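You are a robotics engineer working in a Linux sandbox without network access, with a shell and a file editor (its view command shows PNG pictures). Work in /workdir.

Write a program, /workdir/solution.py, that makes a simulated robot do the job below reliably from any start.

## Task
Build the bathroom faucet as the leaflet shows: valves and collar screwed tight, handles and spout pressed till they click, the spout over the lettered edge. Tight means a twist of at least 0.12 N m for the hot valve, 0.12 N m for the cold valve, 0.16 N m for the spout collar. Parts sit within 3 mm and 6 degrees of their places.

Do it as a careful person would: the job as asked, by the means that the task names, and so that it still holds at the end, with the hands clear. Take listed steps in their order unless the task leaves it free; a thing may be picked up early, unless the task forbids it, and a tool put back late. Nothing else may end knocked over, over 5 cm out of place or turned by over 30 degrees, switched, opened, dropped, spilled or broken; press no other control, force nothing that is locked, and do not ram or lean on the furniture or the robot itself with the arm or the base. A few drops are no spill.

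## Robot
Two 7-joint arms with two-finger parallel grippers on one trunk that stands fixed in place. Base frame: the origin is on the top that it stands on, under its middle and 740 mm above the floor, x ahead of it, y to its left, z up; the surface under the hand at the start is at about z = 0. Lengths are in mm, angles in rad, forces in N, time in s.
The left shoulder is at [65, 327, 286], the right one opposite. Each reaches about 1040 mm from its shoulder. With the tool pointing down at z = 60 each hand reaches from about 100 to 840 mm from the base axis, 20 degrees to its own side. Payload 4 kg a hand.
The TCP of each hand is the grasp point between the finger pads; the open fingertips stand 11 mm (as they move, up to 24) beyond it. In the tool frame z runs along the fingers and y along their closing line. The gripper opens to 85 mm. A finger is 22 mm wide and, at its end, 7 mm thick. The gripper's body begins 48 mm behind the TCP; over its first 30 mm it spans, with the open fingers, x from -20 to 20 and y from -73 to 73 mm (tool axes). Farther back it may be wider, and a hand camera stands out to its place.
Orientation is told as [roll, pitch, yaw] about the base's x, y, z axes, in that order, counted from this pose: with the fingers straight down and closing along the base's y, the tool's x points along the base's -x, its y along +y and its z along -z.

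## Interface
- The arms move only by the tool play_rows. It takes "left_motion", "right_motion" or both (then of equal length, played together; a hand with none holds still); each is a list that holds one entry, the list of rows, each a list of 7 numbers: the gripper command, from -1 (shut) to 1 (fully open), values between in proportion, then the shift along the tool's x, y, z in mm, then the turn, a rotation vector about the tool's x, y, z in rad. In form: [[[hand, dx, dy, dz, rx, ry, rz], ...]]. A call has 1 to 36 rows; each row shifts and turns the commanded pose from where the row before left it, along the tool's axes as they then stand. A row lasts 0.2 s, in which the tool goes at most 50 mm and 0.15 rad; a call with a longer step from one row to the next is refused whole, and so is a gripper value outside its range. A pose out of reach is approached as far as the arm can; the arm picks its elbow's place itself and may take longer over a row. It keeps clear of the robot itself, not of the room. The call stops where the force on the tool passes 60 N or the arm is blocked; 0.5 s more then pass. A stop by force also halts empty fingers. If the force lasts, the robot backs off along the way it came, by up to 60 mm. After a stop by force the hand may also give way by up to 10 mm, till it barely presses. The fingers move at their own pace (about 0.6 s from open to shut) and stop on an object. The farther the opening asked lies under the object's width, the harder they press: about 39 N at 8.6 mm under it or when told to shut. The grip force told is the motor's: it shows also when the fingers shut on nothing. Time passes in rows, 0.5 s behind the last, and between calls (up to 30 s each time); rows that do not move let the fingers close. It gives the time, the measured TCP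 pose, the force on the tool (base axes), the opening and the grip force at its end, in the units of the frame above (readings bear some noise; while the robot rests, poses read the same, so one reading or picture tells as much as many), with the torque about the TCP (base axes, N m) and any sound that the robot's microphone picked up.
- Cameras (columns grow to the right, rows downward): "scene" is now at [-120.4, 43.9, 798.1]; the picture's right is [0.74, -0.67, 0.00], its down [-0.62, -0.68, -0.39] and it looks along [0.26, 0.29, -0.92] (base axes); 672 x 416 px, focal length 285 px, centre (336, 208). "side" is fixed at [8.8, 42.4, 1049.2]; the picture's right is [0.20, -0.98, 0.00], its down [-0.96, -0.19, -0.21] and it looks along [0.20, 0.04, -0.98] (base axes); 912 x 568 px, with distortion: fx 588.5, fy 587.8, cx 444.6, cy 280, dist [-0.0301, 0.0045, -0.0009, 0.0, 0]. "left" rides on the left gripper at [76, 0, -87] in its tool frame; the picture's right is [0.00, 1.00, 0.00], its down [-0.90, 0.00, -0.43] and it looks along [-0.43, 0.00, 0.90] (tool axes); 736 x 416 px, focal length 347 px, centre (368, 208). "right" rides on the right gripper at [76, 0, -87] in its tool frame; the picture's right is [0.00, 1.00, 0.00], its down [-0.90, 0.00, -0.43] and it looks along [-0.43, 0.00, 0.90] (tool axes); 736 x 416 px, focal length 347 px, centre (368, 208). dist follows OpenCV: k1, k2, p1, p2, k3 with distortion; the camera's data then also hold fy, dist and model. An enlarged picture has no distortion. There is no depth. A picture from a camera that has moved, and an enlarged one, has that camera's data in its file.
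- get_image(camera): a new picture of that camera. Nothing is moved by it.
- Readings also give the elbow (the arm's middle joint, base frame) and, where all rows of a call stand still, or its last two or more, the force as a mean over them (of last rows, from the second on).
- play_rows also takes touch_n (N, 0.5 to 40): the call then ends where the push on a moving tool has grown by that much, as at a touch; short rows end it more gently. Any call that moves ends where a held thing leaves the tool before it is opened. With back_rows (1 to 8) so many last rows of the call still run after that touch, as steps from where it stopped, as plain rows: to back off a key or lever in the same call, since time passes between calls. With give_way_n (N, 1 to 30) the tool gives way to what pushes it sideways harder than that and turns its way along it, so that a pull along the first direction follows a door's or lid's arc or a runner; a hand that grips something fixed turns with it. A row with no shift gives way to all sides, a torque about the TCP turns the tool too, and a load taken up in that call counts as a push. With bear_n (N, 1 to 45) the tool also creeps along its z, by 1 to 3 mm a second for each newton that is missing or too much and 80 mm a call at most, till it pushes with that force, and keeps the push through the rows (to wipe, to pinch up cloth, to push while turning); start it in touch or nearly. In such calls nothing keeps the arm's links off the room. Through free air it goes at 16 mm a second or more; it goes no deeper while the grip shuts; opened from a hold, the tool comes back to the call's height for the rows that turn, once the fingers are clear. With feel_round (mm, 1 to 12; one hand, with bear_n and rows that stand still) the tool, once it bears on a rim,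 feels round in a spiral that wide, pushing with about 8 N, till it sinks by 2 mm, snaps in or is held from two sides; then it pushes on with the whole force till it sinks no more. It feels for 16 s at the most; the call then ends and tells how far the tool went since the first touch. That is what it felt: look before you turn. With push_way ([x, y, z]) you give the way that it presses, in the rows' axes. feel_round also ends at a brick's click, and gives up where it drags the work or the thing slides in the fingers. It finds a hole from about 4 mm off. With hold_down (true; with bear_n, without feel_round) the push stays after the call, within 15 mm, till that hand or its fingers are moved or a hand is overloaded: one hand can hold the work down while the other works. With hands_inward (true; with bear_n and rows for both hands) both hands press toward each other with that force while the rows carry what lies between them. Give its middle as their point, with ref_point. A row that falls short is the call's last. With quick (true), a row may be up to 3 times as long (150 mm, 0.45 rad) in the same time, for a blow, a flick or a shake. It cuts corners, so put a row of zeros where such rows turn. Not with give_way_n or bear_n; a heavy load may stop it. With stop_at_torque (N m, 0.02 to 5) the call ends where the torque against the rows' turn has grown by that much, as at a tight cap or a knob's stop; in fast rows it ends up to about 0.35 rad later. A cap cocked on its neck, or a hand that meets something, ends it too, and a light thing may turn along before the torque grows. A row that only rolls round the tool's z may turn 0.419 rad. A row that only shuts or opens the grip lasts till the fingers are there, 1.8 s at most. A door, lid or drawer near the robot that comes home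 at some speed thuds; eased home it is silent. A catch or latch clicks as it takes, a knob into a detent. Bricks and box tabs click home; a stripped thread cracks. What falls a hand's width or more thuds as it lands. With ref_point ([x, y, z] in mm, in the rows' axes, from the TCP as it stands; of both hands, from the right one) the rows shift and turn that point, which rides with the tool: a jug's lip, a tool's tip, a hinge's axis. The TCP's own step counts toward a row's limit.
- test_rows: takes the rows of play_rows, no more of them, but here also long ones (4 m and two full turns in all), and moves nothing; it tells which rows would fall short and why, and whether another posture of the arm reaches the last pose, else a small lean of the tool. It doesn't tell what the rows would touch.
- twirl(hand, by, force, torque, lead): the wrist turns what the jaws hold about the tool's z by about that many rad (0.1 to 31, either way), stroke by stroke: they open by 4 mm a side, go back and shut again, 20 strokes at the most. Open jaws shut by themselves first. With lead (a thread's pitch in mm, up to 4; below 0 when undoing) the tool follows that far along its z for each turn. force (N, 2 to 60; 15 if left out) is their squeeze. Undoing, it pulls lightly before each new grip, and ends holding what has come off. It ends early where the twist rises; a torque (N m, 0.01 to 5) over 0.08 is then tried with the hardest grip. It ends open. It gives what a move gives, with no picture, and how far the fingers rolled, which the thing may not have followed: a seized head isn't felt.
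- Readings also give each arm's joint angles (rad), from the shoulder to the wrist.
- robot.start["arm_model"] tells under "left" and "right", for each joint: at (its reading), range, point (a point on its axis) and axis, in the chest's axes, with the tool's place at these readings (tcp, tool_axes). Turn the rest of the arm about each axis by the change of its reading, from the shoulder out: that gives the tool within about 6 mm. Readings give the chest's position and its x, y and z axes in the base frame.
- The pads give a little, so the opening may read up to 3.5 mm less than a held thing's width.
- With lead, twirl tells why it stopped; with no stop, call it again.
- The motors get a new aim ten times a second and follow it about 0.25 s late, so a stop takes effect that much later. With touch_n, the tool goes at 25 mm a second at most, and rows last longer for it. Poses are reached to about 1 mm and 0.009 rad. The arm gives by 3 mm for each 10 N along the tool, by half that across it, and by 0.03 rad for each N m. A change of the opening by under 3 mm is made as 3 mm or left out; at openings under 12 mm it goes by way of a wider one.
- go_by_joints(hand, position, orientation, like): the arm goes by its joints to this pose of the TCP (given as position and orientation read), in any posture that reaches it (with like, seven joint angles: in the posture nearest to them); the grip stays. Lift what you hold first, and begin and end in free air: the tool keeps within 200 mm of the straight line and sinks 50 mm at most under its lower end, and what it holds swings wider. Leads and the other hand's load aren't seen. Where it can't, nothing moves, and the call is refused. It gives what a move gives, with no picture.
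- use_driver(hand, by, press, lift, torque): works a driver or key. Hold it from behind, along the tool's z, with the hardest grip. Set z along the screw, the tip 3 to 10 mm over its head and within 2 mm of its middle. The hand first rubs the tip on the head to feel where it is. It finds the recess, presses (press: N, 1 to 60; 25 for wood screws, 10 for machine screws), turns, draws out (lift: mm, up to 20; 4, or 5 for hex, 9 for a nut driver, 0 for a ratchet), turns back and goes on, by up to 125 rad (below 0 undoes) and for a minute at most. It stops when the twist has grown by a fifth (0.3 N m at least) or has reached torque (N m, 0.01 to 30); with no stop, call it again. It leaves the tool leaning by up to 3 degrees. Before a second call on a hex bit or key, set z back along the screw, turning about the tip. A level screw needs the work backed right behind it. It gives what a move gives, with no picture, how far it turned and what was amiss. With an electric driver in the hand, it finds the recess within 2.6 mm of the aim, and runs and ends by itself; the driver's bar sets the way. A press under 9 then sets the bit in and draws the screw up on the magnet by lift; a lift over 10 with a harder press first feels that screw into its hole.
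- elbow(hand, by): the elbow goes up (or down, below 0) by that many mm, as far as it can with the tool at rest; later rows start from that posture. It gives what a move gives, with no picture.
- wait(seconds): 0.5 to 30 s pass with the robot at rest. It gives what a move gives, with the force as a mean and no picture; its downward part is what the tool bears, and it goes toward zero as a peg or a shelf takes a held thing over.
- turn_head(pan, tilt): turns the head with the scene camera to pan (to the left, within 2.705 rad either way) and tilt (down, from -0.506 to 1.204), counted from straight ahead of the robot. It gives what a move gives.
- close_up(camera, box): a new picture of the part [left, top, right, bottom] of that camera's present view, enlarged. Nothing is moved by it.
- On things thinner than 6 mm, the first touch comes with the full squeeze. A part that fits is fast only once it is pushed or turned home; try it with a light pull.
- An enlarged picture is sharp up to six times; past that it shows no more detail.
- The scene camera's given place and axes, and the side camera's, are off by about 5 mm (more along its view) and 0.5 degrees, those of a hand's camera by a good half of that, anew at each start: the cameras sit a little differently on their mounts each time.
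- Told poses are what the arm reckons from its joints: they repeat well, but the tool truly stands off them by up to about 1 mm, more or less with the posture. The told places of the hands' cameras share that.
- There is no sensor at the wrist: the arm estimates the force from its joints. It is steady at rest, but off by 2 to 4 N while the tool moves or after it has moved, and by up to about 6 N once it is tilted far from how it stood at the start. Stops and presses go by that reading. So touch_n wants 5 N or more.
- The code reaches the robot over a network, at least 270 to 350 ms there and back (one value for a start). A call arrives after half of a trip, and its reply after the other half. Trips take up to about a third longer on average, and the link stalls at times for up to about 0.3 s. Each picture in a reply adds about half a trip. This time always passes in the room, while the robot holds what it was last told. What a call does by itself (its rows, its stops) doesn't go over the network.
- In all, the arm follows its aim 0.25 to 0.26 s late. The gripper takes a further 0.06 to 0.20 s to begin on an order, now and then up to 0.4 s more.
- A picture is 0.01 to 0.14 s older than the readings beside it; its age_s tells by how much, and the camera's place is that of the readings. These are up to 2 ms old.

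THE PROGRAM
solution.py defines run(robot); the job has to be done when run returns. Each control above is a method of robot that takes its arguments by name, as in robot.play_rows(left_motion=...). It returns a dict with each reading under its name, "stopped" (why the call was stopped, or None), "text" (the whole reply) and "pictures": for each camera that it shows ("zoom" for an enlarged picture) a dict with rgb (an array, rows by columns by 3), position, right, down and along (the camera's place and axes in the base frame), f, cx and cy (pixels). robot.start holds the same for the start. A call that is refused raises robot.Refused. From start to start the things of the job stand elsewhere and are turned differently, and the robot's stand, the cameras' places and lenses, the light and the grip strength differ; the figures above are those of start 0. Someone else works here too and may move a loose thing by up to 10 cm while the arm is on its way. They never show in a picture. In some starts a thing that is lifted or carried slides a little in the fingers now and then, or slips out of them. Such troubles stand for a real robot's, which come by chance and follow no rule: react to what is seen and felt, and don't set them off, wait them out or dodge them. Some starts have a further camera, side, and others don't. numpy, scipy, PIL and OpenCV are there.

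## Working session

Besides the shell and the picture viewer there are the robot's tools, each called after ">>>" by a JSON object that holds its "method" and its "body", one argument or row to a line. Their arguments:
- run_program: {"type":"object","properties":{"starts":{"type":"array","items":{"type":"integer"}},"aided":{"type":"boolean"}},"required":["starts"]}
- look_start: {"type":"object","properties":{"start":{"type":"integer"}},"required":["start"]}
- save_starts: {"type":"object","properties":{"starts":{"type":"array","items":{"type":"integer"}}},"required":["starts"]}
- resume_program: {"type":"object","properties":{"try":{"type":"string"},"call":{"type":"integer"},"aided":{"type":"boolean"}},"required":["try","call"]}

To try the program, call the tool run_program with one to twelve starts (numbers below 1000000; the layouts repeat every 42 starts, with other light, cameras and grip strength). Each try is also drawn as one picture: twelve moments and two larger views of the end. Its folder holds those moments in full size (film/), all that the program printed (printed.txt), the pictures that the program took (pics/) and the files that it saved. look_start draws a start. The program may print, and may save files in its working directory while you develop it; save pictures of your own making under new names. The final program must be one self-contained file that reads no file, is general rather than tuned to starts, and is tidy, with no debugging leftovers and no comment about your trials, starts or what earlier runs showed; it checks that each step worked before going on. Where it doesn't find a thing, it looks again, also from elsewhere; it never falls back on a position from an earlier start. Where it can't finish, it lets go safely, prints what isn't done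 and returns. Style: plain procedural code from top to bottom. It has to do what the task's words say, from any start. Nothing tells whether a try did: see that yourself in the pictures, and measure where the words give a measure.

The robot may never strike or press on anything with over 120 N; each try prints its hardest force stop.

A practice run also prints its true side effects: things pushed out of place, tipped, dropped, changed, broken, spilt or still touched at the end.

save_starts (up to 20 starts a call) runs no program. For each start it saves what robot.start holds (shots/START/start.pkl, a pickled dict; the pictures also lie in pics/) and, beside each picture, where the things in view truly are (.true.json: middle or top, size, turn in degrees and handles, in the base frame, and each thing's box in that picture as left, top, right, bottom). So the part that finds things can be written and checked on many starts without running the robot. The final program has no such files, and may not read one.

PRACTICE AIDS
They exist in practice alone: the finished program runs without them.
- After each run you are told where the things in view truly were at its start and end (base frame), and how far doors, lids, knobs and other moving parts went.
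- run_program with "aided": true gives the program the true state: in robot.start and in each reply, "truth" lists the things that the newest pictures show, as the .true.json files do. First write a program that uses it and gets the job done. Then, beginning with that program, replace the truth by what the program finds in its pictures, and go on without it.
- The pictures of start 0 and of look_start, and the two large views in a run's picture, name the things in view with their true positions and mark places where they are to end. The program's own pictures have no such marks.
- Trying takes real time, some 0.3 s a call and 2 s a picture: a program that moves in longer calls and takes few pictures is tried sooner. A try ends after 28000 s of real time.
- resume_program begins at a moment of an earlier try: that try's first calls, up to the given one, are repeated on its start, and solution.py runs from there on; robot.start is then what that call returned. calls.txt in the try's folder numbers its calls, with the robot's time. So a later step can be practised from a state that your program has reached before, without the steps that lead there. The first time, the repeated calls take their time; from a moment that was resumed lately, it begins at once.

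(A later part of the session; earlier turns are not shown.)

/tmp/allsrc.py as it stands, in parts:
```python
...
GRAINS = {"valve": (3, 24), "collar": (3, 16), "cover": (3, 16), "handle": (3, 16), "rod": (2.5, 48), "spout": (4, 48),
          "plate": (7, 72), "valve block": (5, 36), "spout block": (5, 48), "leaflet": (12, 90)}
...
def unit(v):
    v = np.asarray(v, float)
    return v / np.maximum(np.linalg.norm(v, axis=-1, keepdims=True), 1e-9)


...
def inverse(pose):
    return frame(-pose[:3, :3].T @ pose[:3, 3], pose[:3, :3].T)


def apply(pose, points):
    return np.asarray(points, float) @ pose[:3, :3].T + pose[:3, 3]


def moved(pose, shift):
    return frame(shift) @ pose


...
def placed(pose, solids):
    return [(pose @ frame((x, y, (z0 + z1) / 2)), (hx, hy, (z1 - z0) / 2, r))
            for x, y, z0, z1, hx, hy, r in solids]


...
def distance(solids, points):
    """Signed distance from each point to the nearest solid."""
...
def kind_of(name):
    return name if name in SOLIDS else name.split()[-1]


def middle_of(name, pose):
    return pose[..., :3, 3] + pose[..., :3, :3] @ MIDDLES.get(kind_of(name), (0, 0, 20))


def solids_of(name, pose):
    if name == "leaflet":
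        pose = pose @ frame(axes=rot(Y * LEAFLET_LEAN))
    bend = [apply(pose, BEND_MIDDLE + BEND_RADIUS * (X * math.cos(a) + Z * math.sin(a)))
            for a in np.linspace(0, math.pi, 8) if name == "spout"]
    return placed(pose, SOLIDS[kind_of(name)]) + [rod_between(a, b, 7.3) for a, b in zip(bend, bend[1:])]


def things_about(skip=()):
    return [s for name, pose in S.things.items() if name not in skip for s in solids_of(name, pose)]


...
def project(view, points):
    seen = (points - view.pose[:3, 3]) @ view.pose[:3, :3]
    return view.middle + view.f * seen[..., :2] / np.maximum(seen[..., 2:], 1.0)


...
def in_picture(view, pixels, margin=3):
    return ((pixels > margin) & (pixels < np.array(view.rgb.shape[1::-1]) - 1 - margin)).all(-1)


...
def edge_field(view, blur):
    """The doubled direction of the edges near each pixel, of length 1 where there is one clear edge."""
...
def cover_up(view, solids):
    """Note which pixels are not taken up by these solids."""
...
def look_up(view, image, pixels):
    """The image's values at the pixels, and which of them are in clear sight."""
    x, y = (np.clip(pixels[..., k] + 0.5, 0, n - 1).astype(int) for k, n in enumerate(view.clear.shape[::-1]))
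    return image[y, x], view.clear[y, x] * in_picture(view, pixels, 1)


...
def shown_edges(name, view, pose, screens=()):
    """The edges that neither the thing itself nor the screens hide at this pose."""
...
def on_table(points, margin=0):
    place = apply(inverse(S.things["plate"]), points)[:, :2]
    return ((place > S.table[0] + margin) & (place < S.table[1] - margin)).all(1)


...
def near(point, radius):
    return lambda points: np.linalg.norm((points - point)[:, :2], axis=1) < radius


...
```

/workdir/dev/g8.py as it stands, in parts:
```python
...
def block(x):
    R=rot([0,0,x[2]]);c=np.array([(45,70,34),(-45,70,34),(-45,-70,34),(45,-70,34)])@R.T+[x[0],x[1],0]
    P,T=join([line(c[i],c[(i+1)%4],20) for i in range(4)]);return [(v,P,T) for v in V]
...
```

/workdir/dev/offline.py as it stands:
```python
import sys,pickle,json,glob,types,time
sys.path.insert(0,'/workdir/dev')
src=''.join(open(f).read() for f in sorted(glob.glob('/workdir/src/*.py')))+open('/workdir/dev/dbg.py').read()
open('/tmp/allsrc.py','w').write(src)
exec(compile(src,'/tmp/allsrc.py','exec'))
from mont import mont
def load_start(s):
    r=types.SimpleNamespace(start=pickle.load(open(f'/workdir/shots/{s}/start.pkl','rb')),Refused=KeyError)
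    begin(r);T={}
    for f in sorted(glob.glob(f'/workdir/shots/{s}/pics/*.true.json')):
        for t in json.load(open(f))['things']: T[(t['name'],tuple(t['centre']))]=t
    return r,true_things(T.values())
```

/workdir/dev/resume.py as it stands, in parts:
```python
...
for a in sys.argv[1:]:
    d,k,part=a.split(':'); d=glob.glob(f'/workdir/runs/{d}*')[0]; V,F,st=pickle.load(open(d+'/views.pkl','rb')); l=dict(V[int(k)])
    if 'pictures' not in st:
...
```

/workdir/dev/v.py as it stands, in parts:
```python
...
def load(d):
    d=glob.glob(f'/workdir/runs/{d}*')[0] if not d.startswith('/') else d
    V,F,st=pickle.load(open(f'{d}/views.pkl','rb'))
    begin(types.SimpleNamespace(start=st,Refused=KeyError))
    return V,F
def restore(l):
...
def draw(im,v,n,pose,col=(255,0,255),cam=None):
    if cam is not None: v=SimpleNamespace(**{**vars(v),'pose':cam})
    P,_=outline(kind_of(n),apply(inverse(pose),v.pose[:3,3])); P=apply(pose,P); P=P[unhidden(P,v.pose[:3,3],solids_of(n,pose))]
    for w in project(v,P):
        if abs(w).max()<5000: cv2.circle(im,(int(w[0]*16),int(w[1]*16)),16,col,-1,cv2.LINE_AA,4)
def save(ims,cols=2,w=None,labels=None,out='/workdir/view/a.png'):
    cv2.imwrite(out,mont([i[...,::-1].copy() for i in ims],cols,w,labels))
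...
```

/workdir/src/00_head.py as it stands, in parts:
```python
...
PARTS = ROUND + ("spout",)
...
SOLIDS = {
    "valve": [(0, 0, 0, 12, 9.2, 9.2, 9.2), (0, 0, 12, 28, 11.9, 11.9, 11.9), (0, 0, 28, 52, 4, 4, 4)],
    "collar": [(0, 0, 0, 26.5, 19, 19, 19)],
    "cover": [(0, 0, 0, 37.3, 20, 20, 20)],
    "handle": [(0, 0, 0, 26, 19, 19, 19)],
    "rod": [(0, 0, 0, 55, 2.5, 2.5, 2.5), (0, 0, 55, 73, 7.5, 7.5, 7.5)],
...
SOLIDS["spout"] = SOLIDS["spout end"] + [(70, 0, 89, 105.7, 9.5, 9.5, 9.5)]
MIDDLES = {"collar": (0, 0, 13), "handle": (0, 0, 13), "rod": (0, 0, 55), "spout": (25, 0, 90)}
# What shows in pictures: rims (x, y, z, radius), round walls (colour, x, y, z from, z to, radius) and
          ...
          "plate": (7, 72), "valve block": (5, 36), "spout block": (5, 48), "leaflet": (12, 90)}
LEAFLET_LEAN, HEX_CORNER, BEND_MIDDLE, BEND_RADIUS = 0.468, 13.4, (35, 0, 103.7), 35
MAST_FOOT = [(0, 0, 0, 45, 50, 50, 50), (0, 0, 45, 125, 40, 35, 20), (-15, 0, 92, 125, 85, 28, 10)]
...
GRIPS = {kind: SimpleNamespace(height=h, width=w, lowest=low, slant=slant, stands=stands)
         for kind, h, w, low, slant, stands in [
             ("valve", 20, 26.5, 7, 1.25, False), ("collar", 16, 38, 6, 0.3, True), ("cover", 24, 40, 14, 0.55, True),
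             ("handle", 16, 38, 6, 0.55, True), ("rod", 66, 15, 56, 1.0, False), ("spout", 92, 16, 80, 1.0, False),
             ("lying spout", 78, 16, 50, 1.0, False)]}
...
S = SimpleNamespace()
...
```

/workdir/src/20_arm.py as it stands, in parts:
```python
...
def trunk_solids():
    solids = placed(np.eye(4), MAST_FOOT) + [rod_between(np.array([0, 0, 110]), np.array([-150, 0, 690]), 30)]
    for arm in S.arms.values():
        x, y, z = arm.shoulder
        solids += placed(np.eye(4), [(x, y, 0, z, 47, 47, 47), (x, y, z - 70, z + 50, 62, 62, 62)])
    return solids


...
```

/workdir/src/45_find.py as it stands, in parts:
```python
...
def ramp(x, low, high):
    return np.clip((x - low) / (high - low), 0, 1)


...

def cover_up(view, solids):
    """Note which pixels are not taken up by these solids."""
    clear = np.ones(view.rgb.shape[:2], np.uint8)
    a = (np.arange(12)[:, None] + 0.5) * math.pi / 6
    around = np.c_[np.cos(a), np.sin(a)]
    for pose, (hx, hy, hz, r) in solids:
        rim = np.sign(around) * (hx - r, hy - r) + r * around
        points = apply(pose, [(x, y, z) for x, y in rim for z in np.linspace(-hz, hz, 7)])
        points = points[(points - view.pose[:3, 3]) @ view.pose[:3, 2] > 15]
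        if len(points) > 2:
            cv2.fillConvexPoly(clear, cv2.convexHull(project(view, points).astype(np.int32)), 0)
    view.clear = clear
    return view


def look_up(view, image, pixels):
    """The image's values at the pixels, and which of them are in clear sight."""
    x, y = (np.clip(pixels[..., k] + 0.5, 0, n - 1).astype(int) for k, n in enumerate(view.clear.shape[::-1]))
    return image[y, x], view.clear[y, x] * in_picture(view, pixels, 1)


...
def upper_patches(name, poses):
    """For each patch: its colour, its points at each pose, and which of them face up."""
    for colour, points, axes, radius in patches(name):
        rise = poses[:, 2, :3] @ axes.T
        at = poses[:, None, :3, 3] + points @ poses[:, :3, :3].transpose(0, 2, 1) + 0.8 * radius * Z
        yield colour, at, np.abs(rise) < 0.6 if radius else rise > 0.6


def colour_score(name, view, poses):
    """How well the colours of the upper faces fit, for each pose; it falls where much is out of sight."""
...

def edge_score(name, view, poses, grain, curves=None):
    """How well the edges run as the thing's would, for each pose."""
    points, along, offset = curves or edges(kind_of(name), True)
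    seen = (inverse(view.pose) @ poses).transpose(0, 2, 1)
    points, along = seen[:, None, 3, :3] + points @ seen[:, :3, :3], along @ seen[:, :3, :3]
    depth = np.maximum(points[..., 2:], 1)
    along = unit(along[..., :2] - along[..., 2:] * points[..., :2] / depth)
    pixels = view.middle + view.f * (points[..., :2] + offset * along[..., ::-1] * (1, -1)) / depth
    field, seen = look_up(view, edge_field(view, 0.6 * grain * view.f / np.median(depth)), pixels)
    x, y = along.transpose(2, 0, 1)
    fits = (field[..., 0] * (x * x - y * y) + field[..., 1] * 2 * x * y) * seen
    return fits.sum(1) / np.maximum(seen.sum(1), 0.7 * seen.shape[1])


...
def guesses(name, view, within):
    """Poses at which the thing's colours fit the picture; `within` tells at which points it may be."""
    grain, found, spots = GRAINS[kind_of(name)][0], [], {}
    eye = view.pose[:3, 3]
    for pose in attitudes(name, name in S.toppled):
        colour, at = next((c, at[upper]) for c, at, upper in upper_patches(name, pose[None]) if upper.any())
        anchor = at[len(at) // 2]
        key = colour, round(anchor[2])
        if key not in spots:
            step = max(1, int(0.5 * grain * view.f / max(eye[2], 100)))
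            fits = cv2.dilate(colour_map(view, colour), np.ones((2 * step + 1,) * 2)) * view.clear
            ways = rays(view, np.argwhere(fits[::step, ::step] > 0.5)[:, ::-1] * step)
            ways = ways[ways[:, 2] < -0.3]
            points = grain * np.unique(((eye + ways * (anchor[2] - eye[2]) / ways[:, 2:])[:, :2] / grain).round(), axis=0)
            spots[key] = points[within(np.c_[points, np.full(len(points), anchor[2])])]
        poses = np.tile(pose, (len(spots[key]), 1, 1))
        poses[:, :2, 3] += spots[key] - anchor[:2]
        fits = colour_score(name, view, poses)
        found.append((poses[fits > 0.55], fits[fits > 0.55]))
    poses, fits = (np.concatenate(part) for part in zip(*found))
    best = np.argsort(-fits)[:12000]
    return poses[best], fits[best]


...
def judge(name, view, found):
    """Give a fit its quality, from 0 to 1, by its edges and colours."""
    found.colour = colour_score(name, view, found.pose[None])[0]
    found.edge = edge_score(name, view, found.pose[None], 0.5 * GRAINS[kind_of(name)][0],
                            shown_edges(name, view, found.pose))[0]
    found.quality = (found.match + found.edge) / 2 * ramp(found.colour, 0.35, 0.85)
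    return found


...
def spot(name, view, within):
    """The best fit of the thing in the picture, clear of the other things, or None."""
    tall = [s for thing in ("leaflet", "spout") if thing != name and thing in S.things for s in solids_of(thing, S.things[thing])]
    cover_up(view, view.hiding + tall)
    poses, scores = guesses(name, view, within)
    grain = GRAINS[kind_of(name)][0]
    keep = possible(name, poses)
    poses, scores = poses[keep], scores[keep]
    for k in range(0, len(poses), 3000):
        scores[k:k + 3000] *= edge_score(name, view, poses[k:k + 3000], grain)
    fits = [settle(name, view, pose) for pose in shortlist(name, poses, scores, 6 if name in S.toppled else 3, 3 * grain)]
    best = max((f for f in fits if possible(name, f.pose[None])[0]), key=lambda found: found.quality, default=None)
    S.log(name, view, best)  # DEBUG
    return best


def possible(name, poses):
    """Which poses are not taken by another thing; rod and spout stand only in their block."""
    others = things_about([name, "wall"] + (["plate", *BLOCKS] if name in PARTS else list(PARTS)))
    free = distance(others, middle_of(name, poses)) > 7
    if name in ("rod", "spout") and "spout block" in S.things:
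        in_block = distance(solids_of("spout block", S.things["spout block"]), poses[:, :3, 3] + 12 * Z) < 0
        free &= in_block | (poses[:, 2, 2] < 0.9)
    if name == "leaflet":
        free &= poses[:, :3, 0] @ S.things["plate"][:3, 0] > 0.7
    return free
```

```bash
cd /workdir; python3 - <<'E'
p='src/45_find.py'; s=open(p).read()
s=s.replace('''    eye = view.pose[:3, 3]
    for pose in attitudes(name, name in S.toppled):
        colour, at = next((c, at[upper]) for c, at, upper in upper_patches(name, pose[None]) if upper.any())
        anchor = at[len(at) // 2]
        key = colour, round(anchor[2])
''','''    eye, supports = view.pose[:3, 3], things_about([*PARTS, "leaflet", "wall"])
    for level, pose in itertools.product(LEVELS if name in S.toppled else [0], attitudes(name, name in S.toppled)):
        pose = moved(pose, Z * level)
        colour, at = next((c, at[upper]) for c, at, upper in upper_patches(name, pose[None]) if upper.any())
        anchor = at[len(at) // 2]
        key = colour, round(anchor[2]), level
''')
s=s.replace('''            spots[key] = points[within(np.c_[points, np.full(len(points), anchor[2])])]
''','''            under = np.c_[points, np.full(len(points), level)]
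            spots[key] = points[within(under) & ((distance(supports, under) < 12) | (level == 0))]
''')
s=s.replace('''        fits = colour_score(name, view, poses)
        found.append''','''        fits = colour_score(name, view, poses) * possible(name, poses)
        found.append''')
s=s.replace('''    keep = possible(name, poses)
    poses, scores = poses[keep], scores[keep]
''','')
s=s.replace('''    free = distance(others, middle_of(name, poses)) > 7
''','''    free = distance(others, middle_of(name, poses)) > 7
    if name in PARTS:
        fixed = solids_of("plate", S.things["plate"]) + trunk_solids()
        free &= distance(fixed, middle_of(name, poses)) > GRIPS[kind_of(name)].width / 2 - 5
''')
open(p,'w').write(s)
p='src/00_head.py'; s=open(p).read()
s=s.replace('''LEAFLET_LEAN,''','''# Heights at which a fallen part may lie: the table, the plate or the valve block, the deck or the spout block.
LEVELS = (0, 19, 36)
LEAFLET_LEAN,''',1)
open(p,'w').write(s)
E
cat > dev/g1.py <<'E'
import sys,time
from v import *
ims=[];lab=[]
for run,name,ks in [('023_start4','second cover',[67,68,70,72,74,78,82,86]),('023_start18','first cover',[54,56,62,64,66,70,72]),('023_start21','hot handle',[93,95,97])]:
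    V,F=load(run)
    for k in ks:
        v=restore(V[k]); S.things.pop(name,None); S.toppled.add(name); t=time.time()
        f=spot(name,v,on_table); im=v.rgb.copy()
        if f: draw(im,v,name,f.pose)
        print(run,k,V[k]['tag'],f and (round(f.quality,2),round(f.match,2),round(f.edge,2),middle_of(name,f.pose).round()),round(time.time()-t,1))
        ims.append(im); lab.append(f'{k} {f.quality:.2f}' if f else k)
save(ims,4,470,lab)
E
cd dev; OMP_NUM_THREADS=1 python3 g1.py 2>&1 | sed 's/np.float..//g'
```

```text
023_start4 67 right ((0.11), (0.11), (0.11), array([ 793., -395.,   20.])) 0.9
023_start4 68 right None 0.1
023_start4 70 right ((0.56), (0.59), (0.54), array([582., -74.,  57.])) 1.3
023_start4 72 right ((0.6), (0.52), (0.67), array([460., -97.,  39.])) 1.3
023_start4 74 right ((0.21), (0.2), (0.22), array([571., -83.,  39.])) 1.4
023_start4 78 right ((0.64), (0.73), (0.68), array([556.,   2.,  46.])) 1.4
Traceback (most recent call last):
  File "/workdir/dev/g1.py", line 7, in <module>
    v=restore(V[k]); S.things.pop(name,None); S.toppled.add(name); t=time.time()
              ~^^^
IndexError: list index out of range
```

View /workdir/view/a.png

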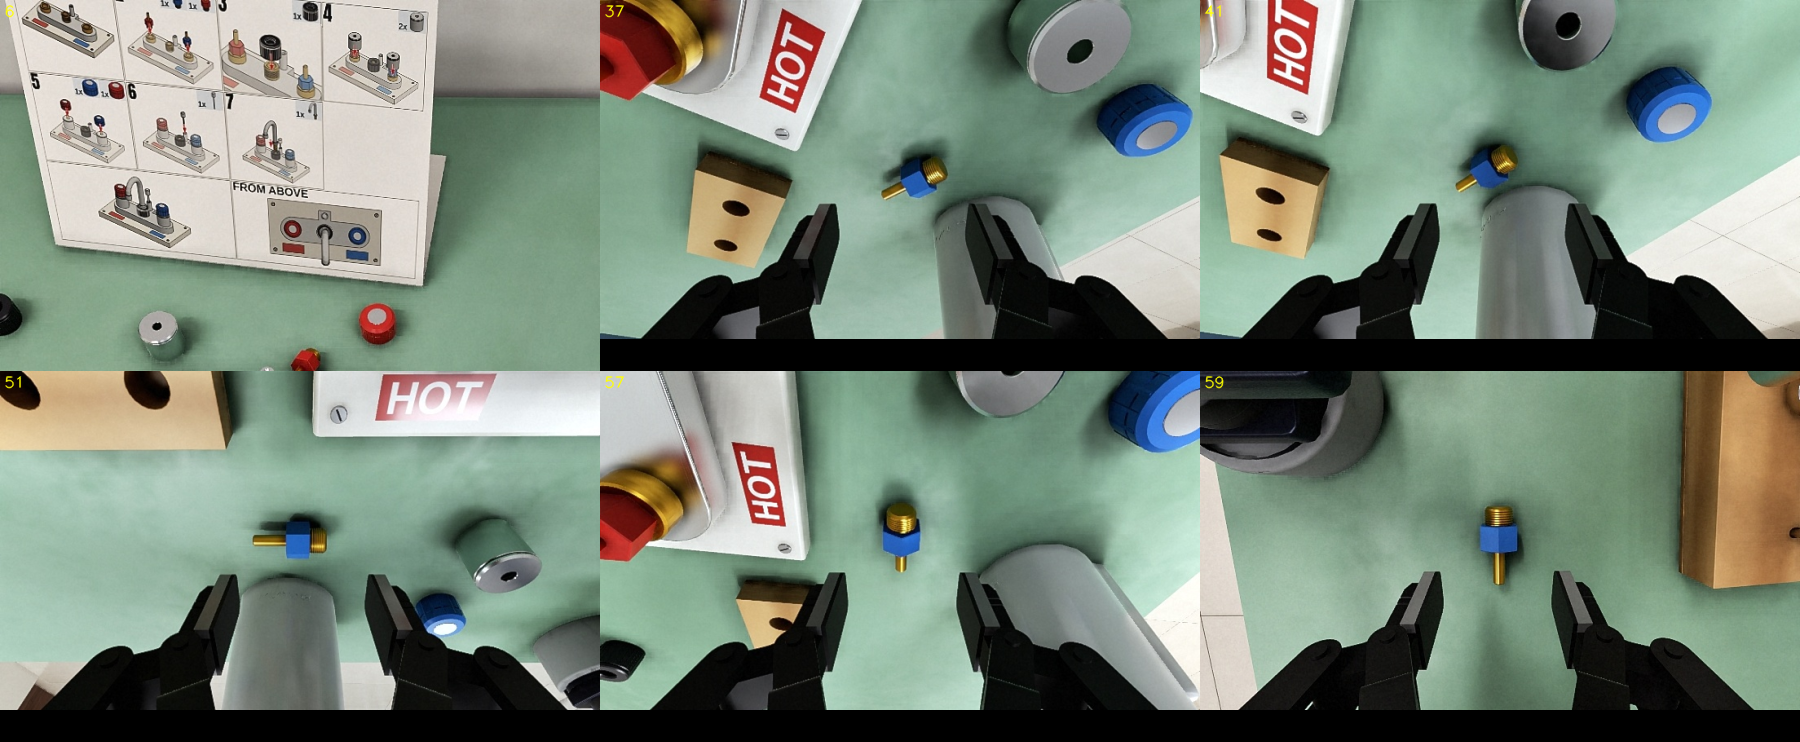

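```bash
cd /workdir/dev; sed -i "s#d=glob.glob(f'/workdir/runs/{d}\*')\[0\] if#d=min(glob.glob(f'/workdir/runs/{d}*'),key=len) if#" v.py; sed -i "s#d=glob.glob(f'/workdir/runs/{d}\*')\[0\];#d=min(glob.glob(f'/workdir/runs/{d}*'),key=len);#" resume.py; OMP_NUM_THREADS=1 python3 g1.py 2>&1 | sed 's/np.float..//g'
```

```text
023_start4 67 scene ((0.38), (0.26), (0.49), array([ 434., -188.,   20.])) 2.8
023_start4 68 scene ((0.66), (0.62), (0.7), array([514.,  -4.,  38.])) 1.5
023_start4 70 left ((0.7), (0.74), (0.81), array([417.,  23.,  66.])) 1.1
023_start4 72 right ((0.5), (0.59), (0.53), array([392.,  10.,  36.])) 1.1
023_start4 74 right ((0.62), (0.72), (0.67), array([368.,   4.,  50.])) 1.0
023_start4 78 right ((0.52), (0.58), (0.58), array([350., -30.,  37.])) 1.1
023_start4 82 left ((0.61), (0.68), (0.66), array([358.,  -0.,  45.])) 1.1
023_start4 86 left ((0.56), (0.59), (0.65), array([361.,  10.,  41.])) 1.0
023_start18 54 scene ((0.47), (0.53), (0.53), array([203., 106.,  39.])) 2.0
023_start18 56 right ((0.74), (0.68), (0.79), array([102., 220.,  16.])) 1.1
023_start18 62 scene ((0.48), (0.52), (0.6), array([201., 104.,  43.])) 1.9
023_start18 64 right ((0.63), (0.65), (0.74), array([246., 125.,  39.])) 1.2
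023_start18 66 right ((0.57), (0.57), (0.68), array([255., 136.,  39.])) 1.2
023_start18 70 right ((0.58), (0.6), (0.67), array([256., 179.,  40.])) 1.2
023_start18 72 right ((0.56), (0.53), (0.7), array([256., 270.,  36.])) 1.1
023_start21 93 scene ((0.59), (0.71), (0.61), array([187., 300.,  54.])) 0.9
023_start21 95 right ((0.81), (0.81), (0.82), array([163., 343.,  13.])) 0.8
023_start21 97 right ((0.81), (0.82), (0.81), array([162., 344.,  12.])) 0.9
```

View /workdir/view/a.png

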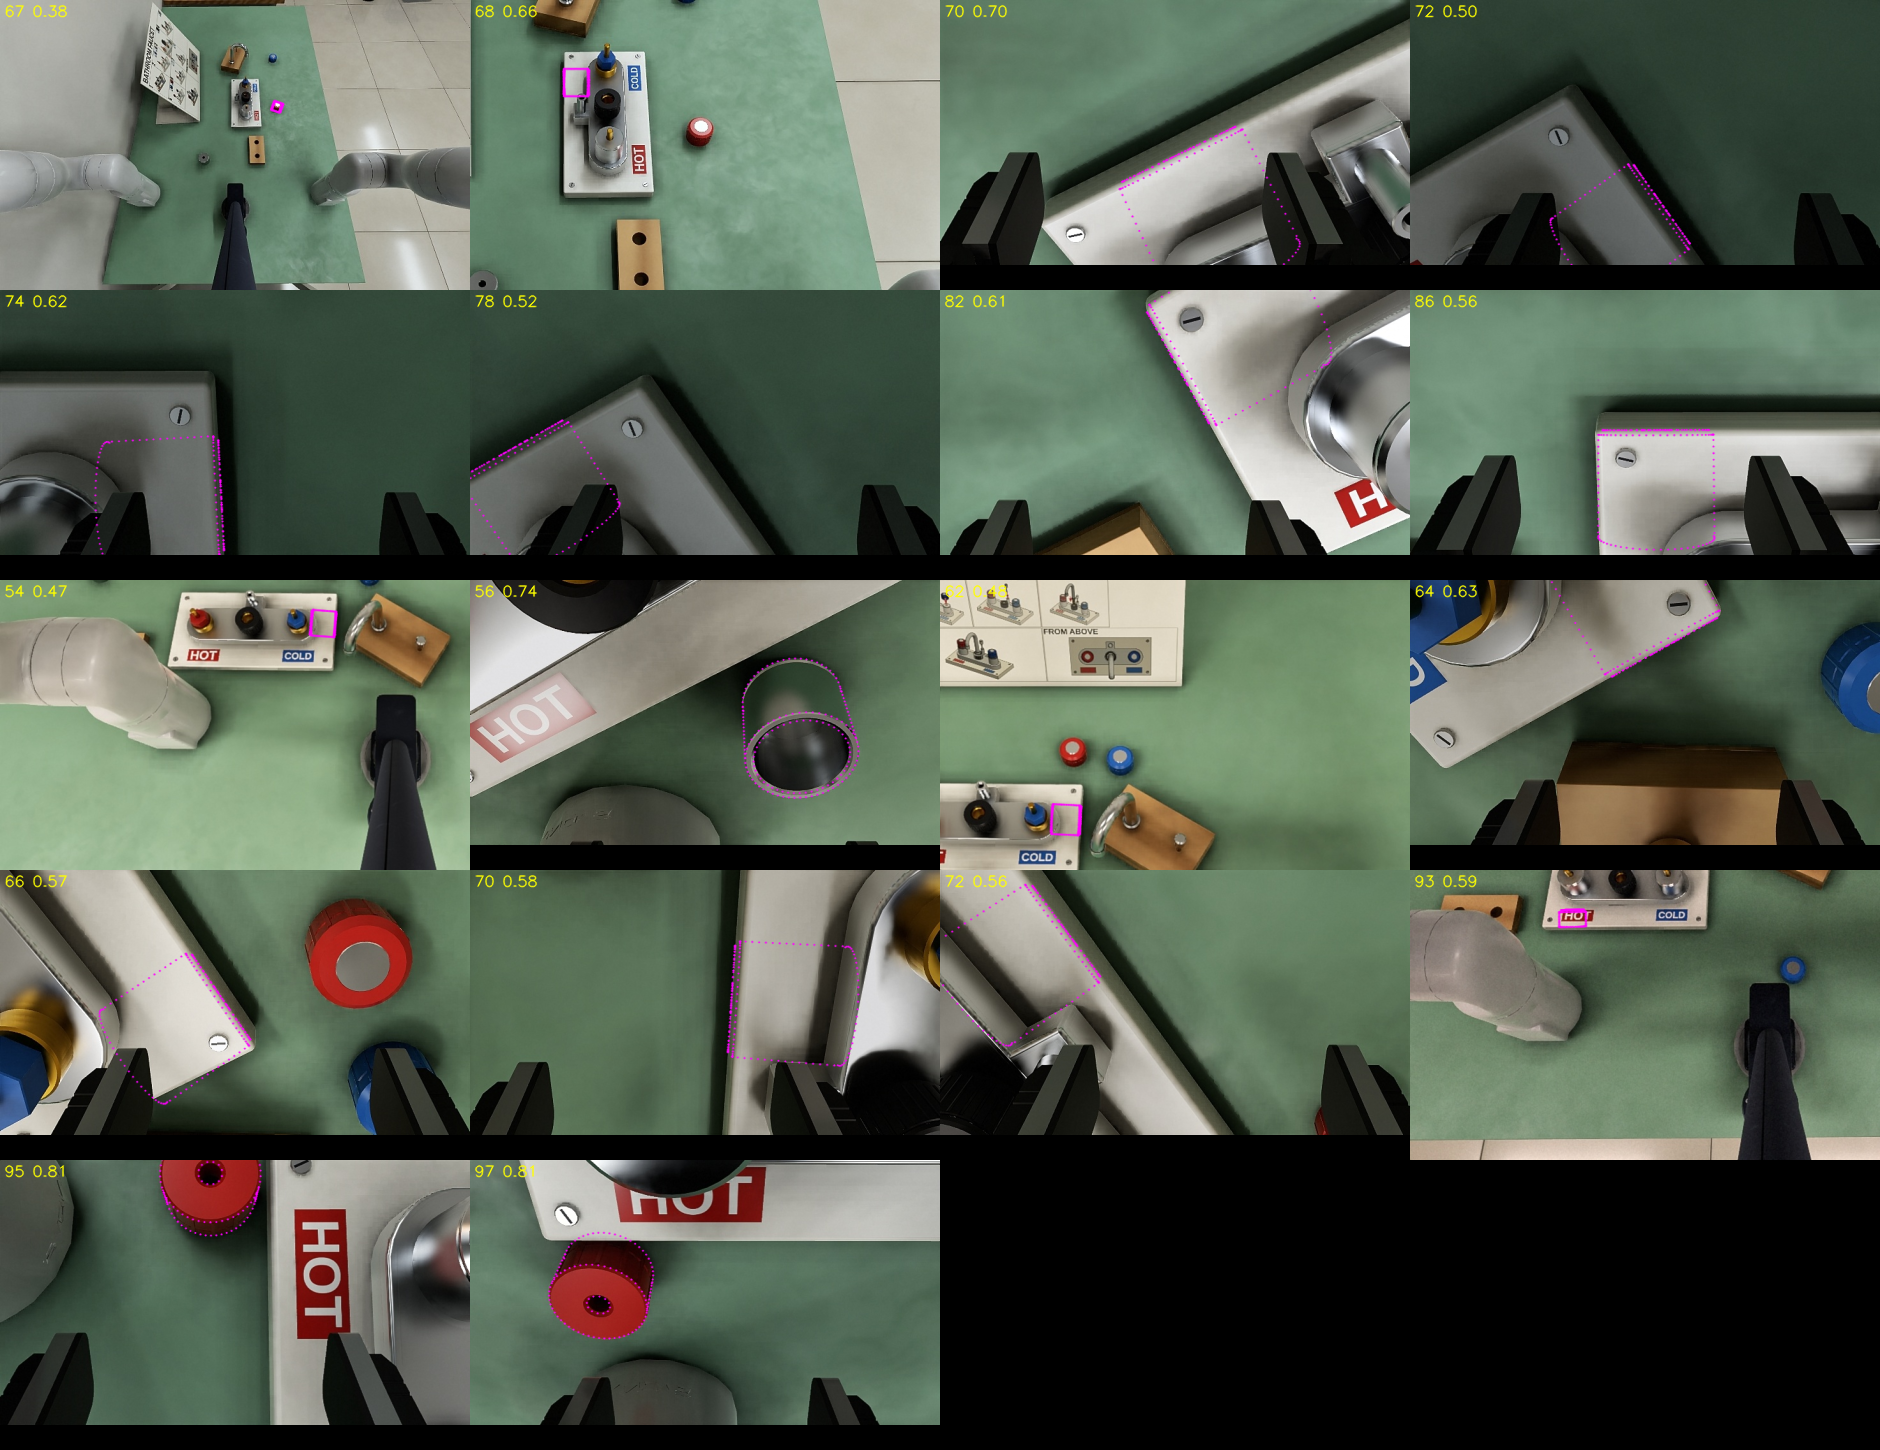

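```bash
cd /workdir/dev; cat > g2.py <<'E'
import sys,time
from v import *
def measures(name,view,pose):
    points,along,offset=shown_edges(name,view,pose); grain=.5*GRAINS[kind_of(name)][0]
    poses=pose[None]
    seen = (inverse(view.pose) @ poses).transpose(0, 2, 1)
    points, along = seen[:, None, 3, :3] + points @ seen[:, :3, :3], along @ seen[:, :3, :3]
    depth = np.maximum(points[..., 2:], 1)
    along = unit(along[..., :2] - along[..., 2:] * points[..., :2] / depth)
    pixels = view.middle + view.f * (points[..., :2] + offset * along[..., ::-1] * (1, -1)) / depth
    field, seen = look_up(view, edge_field(view, 0.6 * grain * view.f / np.median(depth)), pixels)
    x, y = along.transpose(2, 0, 1)
    fits = ((field[..., 0] * (x * x - y * y) + field[..., 1] * 2 * x * y) * seen)[0]; seen=seen[0]; px=pixels[0]
    mid=(px.min(0)+px.max(0))/2
    sec=(np.arctan2(*(px-mid).T)//(np.pi/4)).astype(int)%8
    m=np.sort([fits[sec==k].sum()/seen[sec==k].sum() for k in range(8) if seen[sec==k].sum()>1])
    d=np.linalg.norm(px[:,None]-px,axis=2)*np.median(depth)/view.f
    w=1/(d<3).sum(1)
    return (fits*w).sum()/max((seen*w).sum(),.7*w.sum()), m.sum()/max(len(m),6), m[:len(m)//2].mean() if len(m)>3 else 0, len(m)
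rows=[]
for run in sorted(glob.glob('/workdir/runs/023*')):
    V,F=load(run); s=int(run.split('start')[1])
    for f in F:
        if f['name'] not in PARTS or f.get('quality',0)<.33: continue
        v=restore(V[f['n']]); v.pose=f['cam']; cover_up(v,v.hiding)
        if V[f['n']]['held']: continue
        loc=apply(inverse(S.things['plate']),middle_of(f['name'],f['pose']))
        onp=abs(loc[0])<65 and abs(loc[1])<130
        st=onp and abs(f['pose'][2,2])>.98
        if st: continue
        rows.append((kind_of(f['name']),onp,s,f['n'],V[f['n']]['tag'],f['quality'],f['edge'],*measures(f['name'],v,f['pose'])))
pickle.dump(rows,open('/tmp/rows.pkl','wb'))
for k in ('valve','collar','cover','handle','rod','spout'):
    for onp in (0,1):
        r=np.array([x[5:] for x in rows if x[0]==k and x[1]==onp])
        if len(r): print(k,onp,len(r),'\n',np.percentile(r,[0,5,20,50,80,100],axis=0).T[:5])
E
OMP_NUM_THREADS=1 python3 g2.py 2>&1 | sed 's/np.float..//g'
```

```text
valve 0 86 
 [[0.34 0.43 0.51 0.65 0.73 0.81]
 [0.36 0.42 0.49 0.62 0.69 0.75]
 [0.38 0.47 0.55 0.69 0.75 0.8 ]
 [0.33 0.4  0.48 0.63 0.69 0.76]
 [0.12 0.22 0.35 0.52 0.59 0.7 ]]
valve 1 3 
 [[0.35 0.37 0.42 0.52 0.56 0.59]
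 [0.43 0.44 0.46 0.51 0.59 0.65]
 [0.5  0.51 0.53 0.58 0.67 0.72]
 [0.33 0.35 0.4  0.5  0.59 0.65]
 [0.09 0.12 0.22 0.42 0.47 0.5 ]]
collar 0 36 
 [[0.33 0.42 0.63 0.68 0.75 0.87]
 [0.42 0.53 0.65 0.73 0.83 0.89]
 [0.3  0.43 0.63 0.72 0.82 0.9 ]
 [0.41 0.52 0.65 0.73 0.82 0.89]
 [0.06 0.3  0.54 0.63 0.76 0.86]]
cover 0 75 
 [[0.36 0.43 0.51 0.58 0.75 0.84]
 [0.37 0.49 0.57 0.66 0.73 0.84]
 [0.34 0.5  0.57 0.65 0.74 0.85]
 [0.31 0.5  0.57 0.66 0.74 0.84]
 [0.   0.28 0.44 0.51 0.61 0.77]]
cover 1 22 
 [[ 0.46  0.47  0.51  0.56  0.62  0.66]
 [ 0.51  0.57  0.6   0.67  0.72  0.78]
 [ 0.23  0.25  0.32  0.37  0.41  0.46]
 [ 0.28  0.34  0.39  0.42  0.45  0.59]
 [-0.18 -0.14 -0.05  0.02  0.08  0.37]]
handle 0 67 
 [[0.57 0.7  0.74 0.8  0.84 0.91]
 [0.68 0.73 0.76 0.79 0.82 0.86]
 [0.64 0.73 0.76 0.79 0.81 0.88]
 [0.66 0.72 0.77 0.8  0.82 0.87]
 [0.44 0.61 0.67 0.72 0.75 0.81]]
rod 0 27 
 [[ 0.33  0.36  0.38  0.5   0.65  0.75]
 [ 0.22  0.27  0.32  0.37  0.46  0.59]
 [ 0.22  0.24  0.3   0.38  0.52  0.68]
 [ 0.17  0.29  0.35  0.42  0.56  0.68]
 [-0.03 -0.01  0.12  0.24  0.31  0.48]]
spout 0 21 
 [[0.37 0.38 0.42 0.53 0.63 0.76]
 [0.41 0.43 0.46 0.53 0.71 0.8 ]
 [0.39 0.44 0.5  0.56 0.74 0.81]
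 [0.37 0.42 0.51 0.57 0.68 0.83]
 [0.23 0.26 0.33 0.43 0.64 0.76]]
```

```bash
cd /workdir; python3 - <<'E'
p='src/45_find.py'; s=open(p).read()
s=s.replace('''def edge_score(name, view, poses, grain, curves=None):
    """How well the edges run as the thing's would, for each pose."""
    points''','''def edge_fits(name, view, poses, grain, curves=None):
    """For each pose and point of the outline: how well the edges run along it, whether it is seen, its pixel."""
    points''')
s=s.replace('''    fits = (field[..., 0] * (x * x - y * y) + field[..., 1] * 2 * x * y) * seen
    return fits.sum(1) / np.maximum(seen.sum(1), 0.7 * seen.shape[1])
''','''    return (field[..., 0] * (x * x - y * y) + field[..., 1] * 2 * x * y) * seen, seen, pixels


def edge_score(name, view, poses, grain, curves=None):
    fits, seen, _ = edge_fits(name, view, poses, grain, curves)
    return fits.sum(1) / np.maximum(seen.sum(1), 0.7 * seen.shape[1])
''')
s=s.replace('''    """Give a fit its quality, from 0 to 1, by its edges and colours."""
    found.colour = colour_score(name, view, found.pose[None])[0]
    found.edge = edge_score(name, view, found.pose[None], 0.5 * GRAINS[kind_of(name)][0],
                            shown_edges(name, view, found.pose))[0]
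    found.quality = (found.match + found.edge) / 2 * ramp(found.colour, 0.35, 0.85)
    return found
''','''    """Give a fit its quality, from 0 to 1, by its edges and colours; a stout part needs edges on all sides."""
    kind, poses = kind_of(name), found.pose[None]
    fits, seen, pixels = (part[0] for part in edge_fits(name, view, poses, 0.5 * GRAINS[kind][0], shown_edges(name, view, found.pose)))
    found.colour, found.edge = colour_score(name, view, poses)[0], fits.sum() / max(seen.sum(), 0.7 * len(seen))
    found.quality = (found.match + found.edge) / 2 * ramp(found.colour, 0.35, 0.85)
    if kind in GRIPS and GRIPS[kind].stands:
        side = (np.arctan2(*(pixels - (pixels.min(0) + pixels.max(0)) / 2).T) // (math.pi / 4)).astype(int) % 8
        sides = sorted(fits[side == k].sum() / seen[side == k].sum() for k in range(8) if seen[side == k].sum() > 1)
        found.quality *= len(sides) > 3 and ramp(np.mean(sides[:len(sides) // 2]), 0, 0.35)
    return found
''')
open(p,'w').write(s)
E
cat > dev/g3.py <<'E'
import sys,time
from v import *
ims=[];lab=[];res={}
rng=np.random.default_rng(int(sys.argv[1]))
for run in sorted(glob.glob('/workdir/runs/023*')):
    V,F=load(run)
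    ks=[k for k,l in enumerate(V) if not l['held'] and l['plates'] and 'rod' in l['things'] and 'spout' in l['things'] and 'first cover' in l['things'] and len(l['done'])<7]
    ks=[k for k in ks if in_picture(restore(V[k]),project(restore(V[k]),S.things['plate'][:3,3]),-100)] if len(ks)<150 else ks
    sc=[k for k,l in enumerate(V) if l['tag']=='scene' and 'rod' in l['things'] and 'spout' in l['things'] and 'first cover' in l['things']]
    for k in list(rng.permutation(ks)[:3])+sc[-1:]:
        for name in sys.argv[2].split(','):
            name=name.replace('_',' ')
            v=restore(V[k]); 
            if name not in S.things: continue
            tp=middle_of(name,S.things[name]); S.things['the '+name.split()[-1]]=S.things[name] if name!='spout' else S.things[name]; S.things.pop(name); S.toppled.add(name); t=time.time()
            f=spot(name,v,lambda p:on_table(p)&~near(tp,70)(p)); q=f.quality if f else 0
            res.setdefault(name,[]).append(q)
            if q>.33:
                im=v.rgb.copy(); draw(im,v,name,f.pose); ims.append(im); lab.append(f'{run[-2:]} {k} {name} {q:.2f}')
for n,r in res.items(): print(n,np.sort(r)[::-1][:12],len(r))
if ims: save(ims[:16],4,470,lab)
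E
cd dev; time OMP_NUM_THREADS=1 python3 g3.py 0 rod,spout,first_cover,hot_handle,collar,cold_valve 2>&1 | sed 's/np.float..//g'
```

```text
rod [0.67 0.66 0.65 0.57 0.55 0.53 0.52 0.49 0.48 0.48 0.47 0.47] 34
spout [0.29 0.27 0.26 0.25 0.23 0.21 0.2  0.17 0.17 0.17 0.16 0.16] 34
first cover [0.59 0.56 0.54 0.53 0.5  0.45 0.45 0.42 0.41 0.41 0.33 0.32] 34
hot handle [0.64 0.53 0.41 0.31 0.29 0.28 0.13 0.09 0.09 0.08 0.07 0.01] 33
collar [0.49 0.37 0.33 0.3  0.3  0.21 0.18 0.15 0.13 0.13 0.09 0.09] 32
cold valve [0.26 0.2  0.18 0.   0.   0.   0.   0.   0.   0.   0.   0.  ] 29
real	5m2.088s
user	5m1.649s
sys	0m0.303s
```

View /workdir/view/a.png

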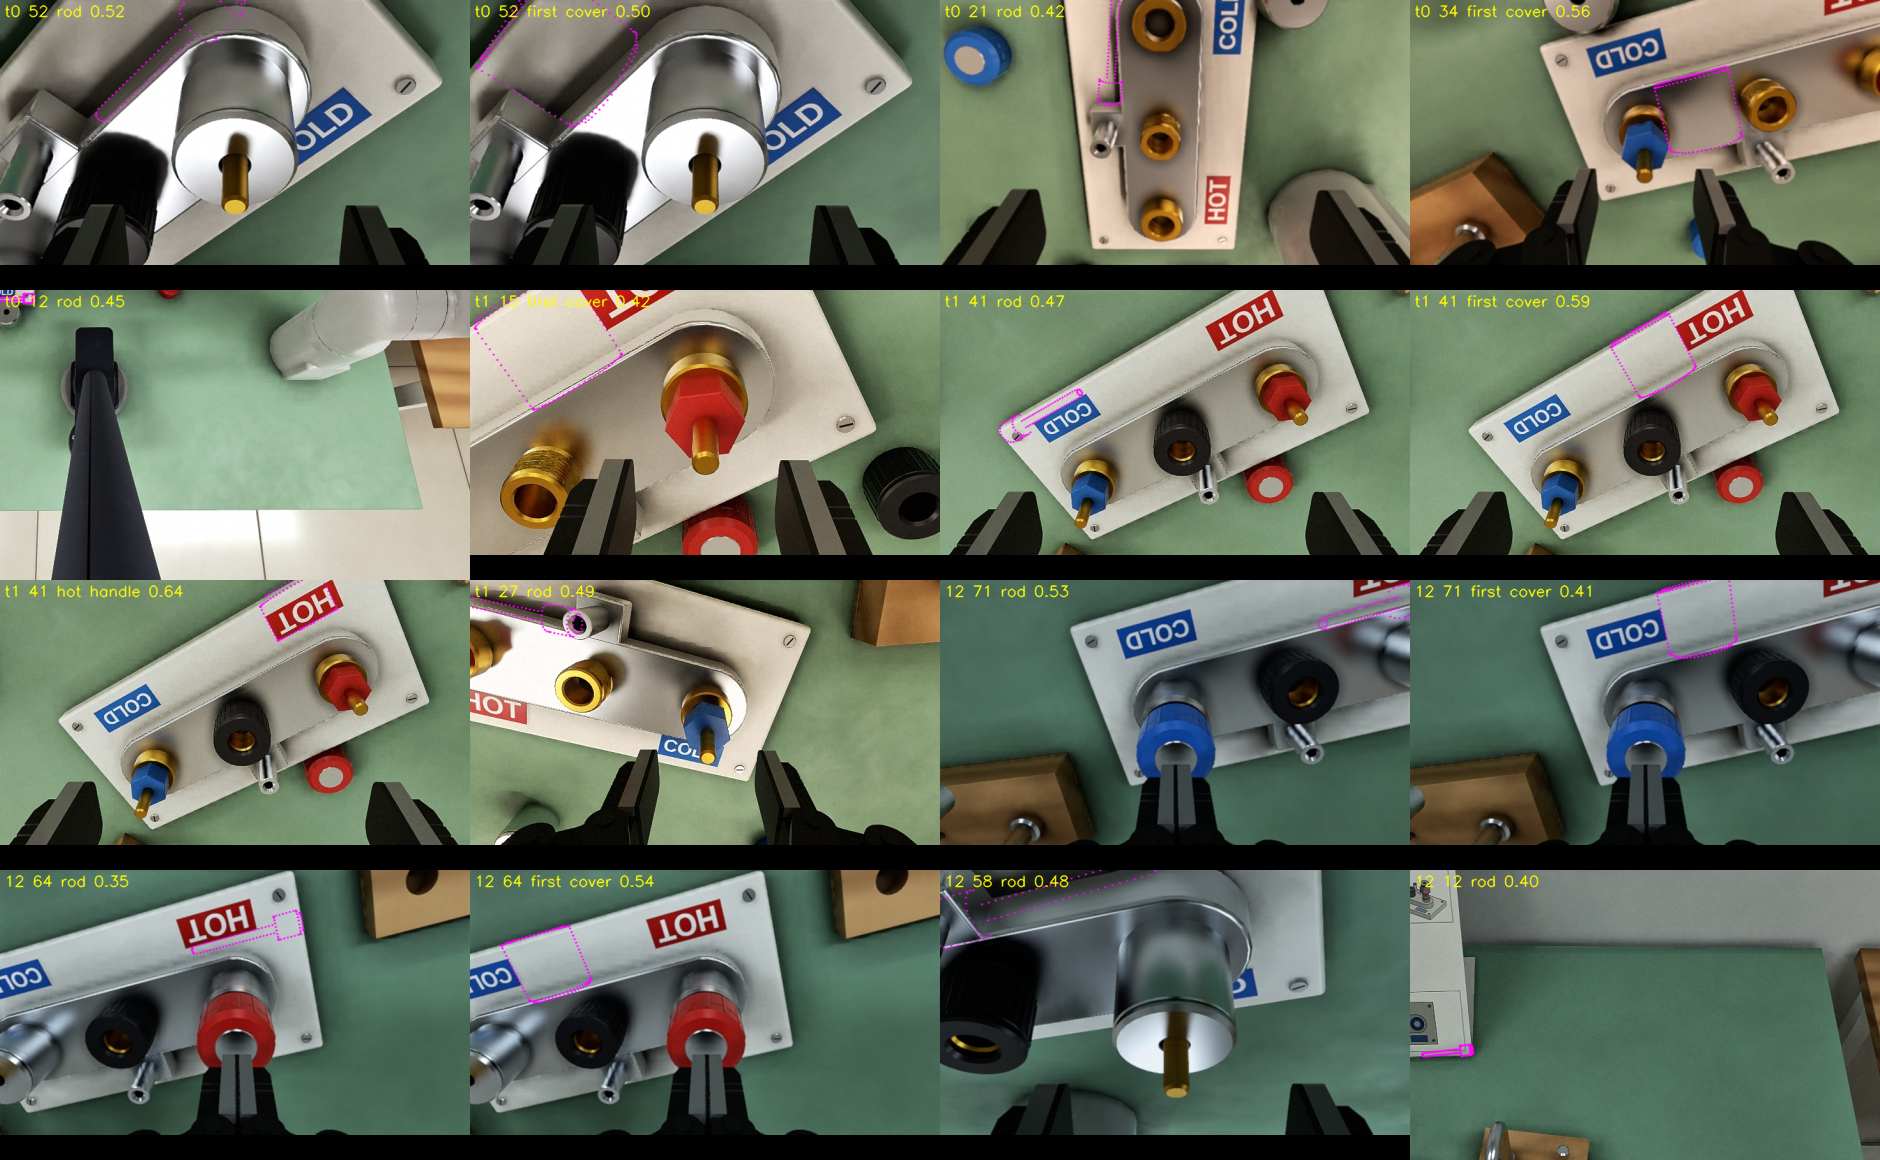

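```bash
cd /workdir; python3 - <<'E'
p='src/45_find.py'; s=open(p).read()
i=s.index("def cover_up"); j=s.index("def look_up")
s=s[:i]+'''def cover_up(view, solids, outlined=()):
    """Note which pixels are not taken up by the solids, nor by the edges of the outlined ones."""
    view.clear = np.ones(view.rgb.shape[:2], np.uint8)
    a = (np.arange(12)[:, None] + 0.5) * math.pi / 6
    around = np.c_[np.cos(a), np.sin(a)]
    for k, (pose, (hx, hy, hz, r)) in enumerate([*solids, *outlined]):
        rim = np.sign(around) * (hx - r, hy - r) + r * around
        points = apply(pose, [[(x, y, z) for x, y in rim] for z in np.linspace(-hz, hz, 7)])
        depth, pixels = (points - view.pose[:3, 3]) @ view.pose[:3, 2], project(view, points).astype(np.int32)
        if k < len(solids) and (depth > 15).sum() > 2:
            cv2.fillConvexPoly(view.clear, cv2.convexHull(pixels[depth > 15]), 0)
        elif depth.min() > 15:
            cv2.polylines(view.clear, pixels[::6], True, 0, round(view.f * (4 / depth.mean() + 0.006)))
    return view


'''+s[j:]
s=s.replace('''    tall = [s for thing in ("leaflet", "spout") if thing != name and thing in S.things for s in solids_of(thing, S.things[thing])]
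    cover_up(view, view.hiding + tall)
''','''    tall = [s for thing in ("leaflet", "spout") if thing != name and thing in S.things for s in solids_of(thing, S.things[thing])]
    cover_up(view, view.hiding + tall)
    if name in S.toppled:
        # Lying parts are easily mistaken for lines of the plate and the leaflet.
        plate = S.things["plate"]
        cover_up(view, view.hiding + tall + placed(plate, LABELS), placed(plate, SOLIDS["plate"][:3] + LABELS) + tall[:1])
''')
open(p,'w').write(s)
p='src/00_head.py'; s=open(p).read()
s=s.replace('''MIDDLES =''','''LABELS = [(-46, y, 18, 18.2, 10, 25, 0) for y in (75, -75)]
MIDDLES =''',1)
open(p,'w').write(s)
E
cd dev; (OMP_NUM_THREADS=1 python3 g3.py 0 first_cover,hot_handle,collar 2>&1 | sed 's/np.float..//g'; cp ../view/a.png ../view/b.png) & sleep 45; OMP_NUM_THREADS=1 python3 g3.py 0 rod 2>&1 | sed 's/np.float..//g';  cp ../view/a.png ../view/c.png; wait
```

```text
first cover [0.61 0.39 0.32 0.3  0.3  0.27 0.25 0.22 0.21 0.19 0.18 0.14] 34
hot handle [0.54 0.29 0.17 0.03 0.   0.   0.   0.   0.   0.   0.   0.  ] 33
collar [0.37 0.26 0.26 0.25 0.22 0.13 0.07 0.07 0.05 0.04 0.03 0.03] 32
rod [0.44 0.43 0.39 0.37 0.37 0.36 0.35 0.35 0.35 0.35 0.35 0.35] 34
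```

```bash
cd /workdir/view; python3 -c "
import cv2,numpy as np
a,b=cv2.imread('b.png'),cv2.imread('c.png'); w=max(a.shape[1],b.shape[1])
f=lambda x:np.pad(x,((0,0),(0,w-x.shape[1]),(0,0)))
cv2.imwrite('a.png',np.vstack([f(a),f(b)[:580]]))"
```

```text
(no output)
```

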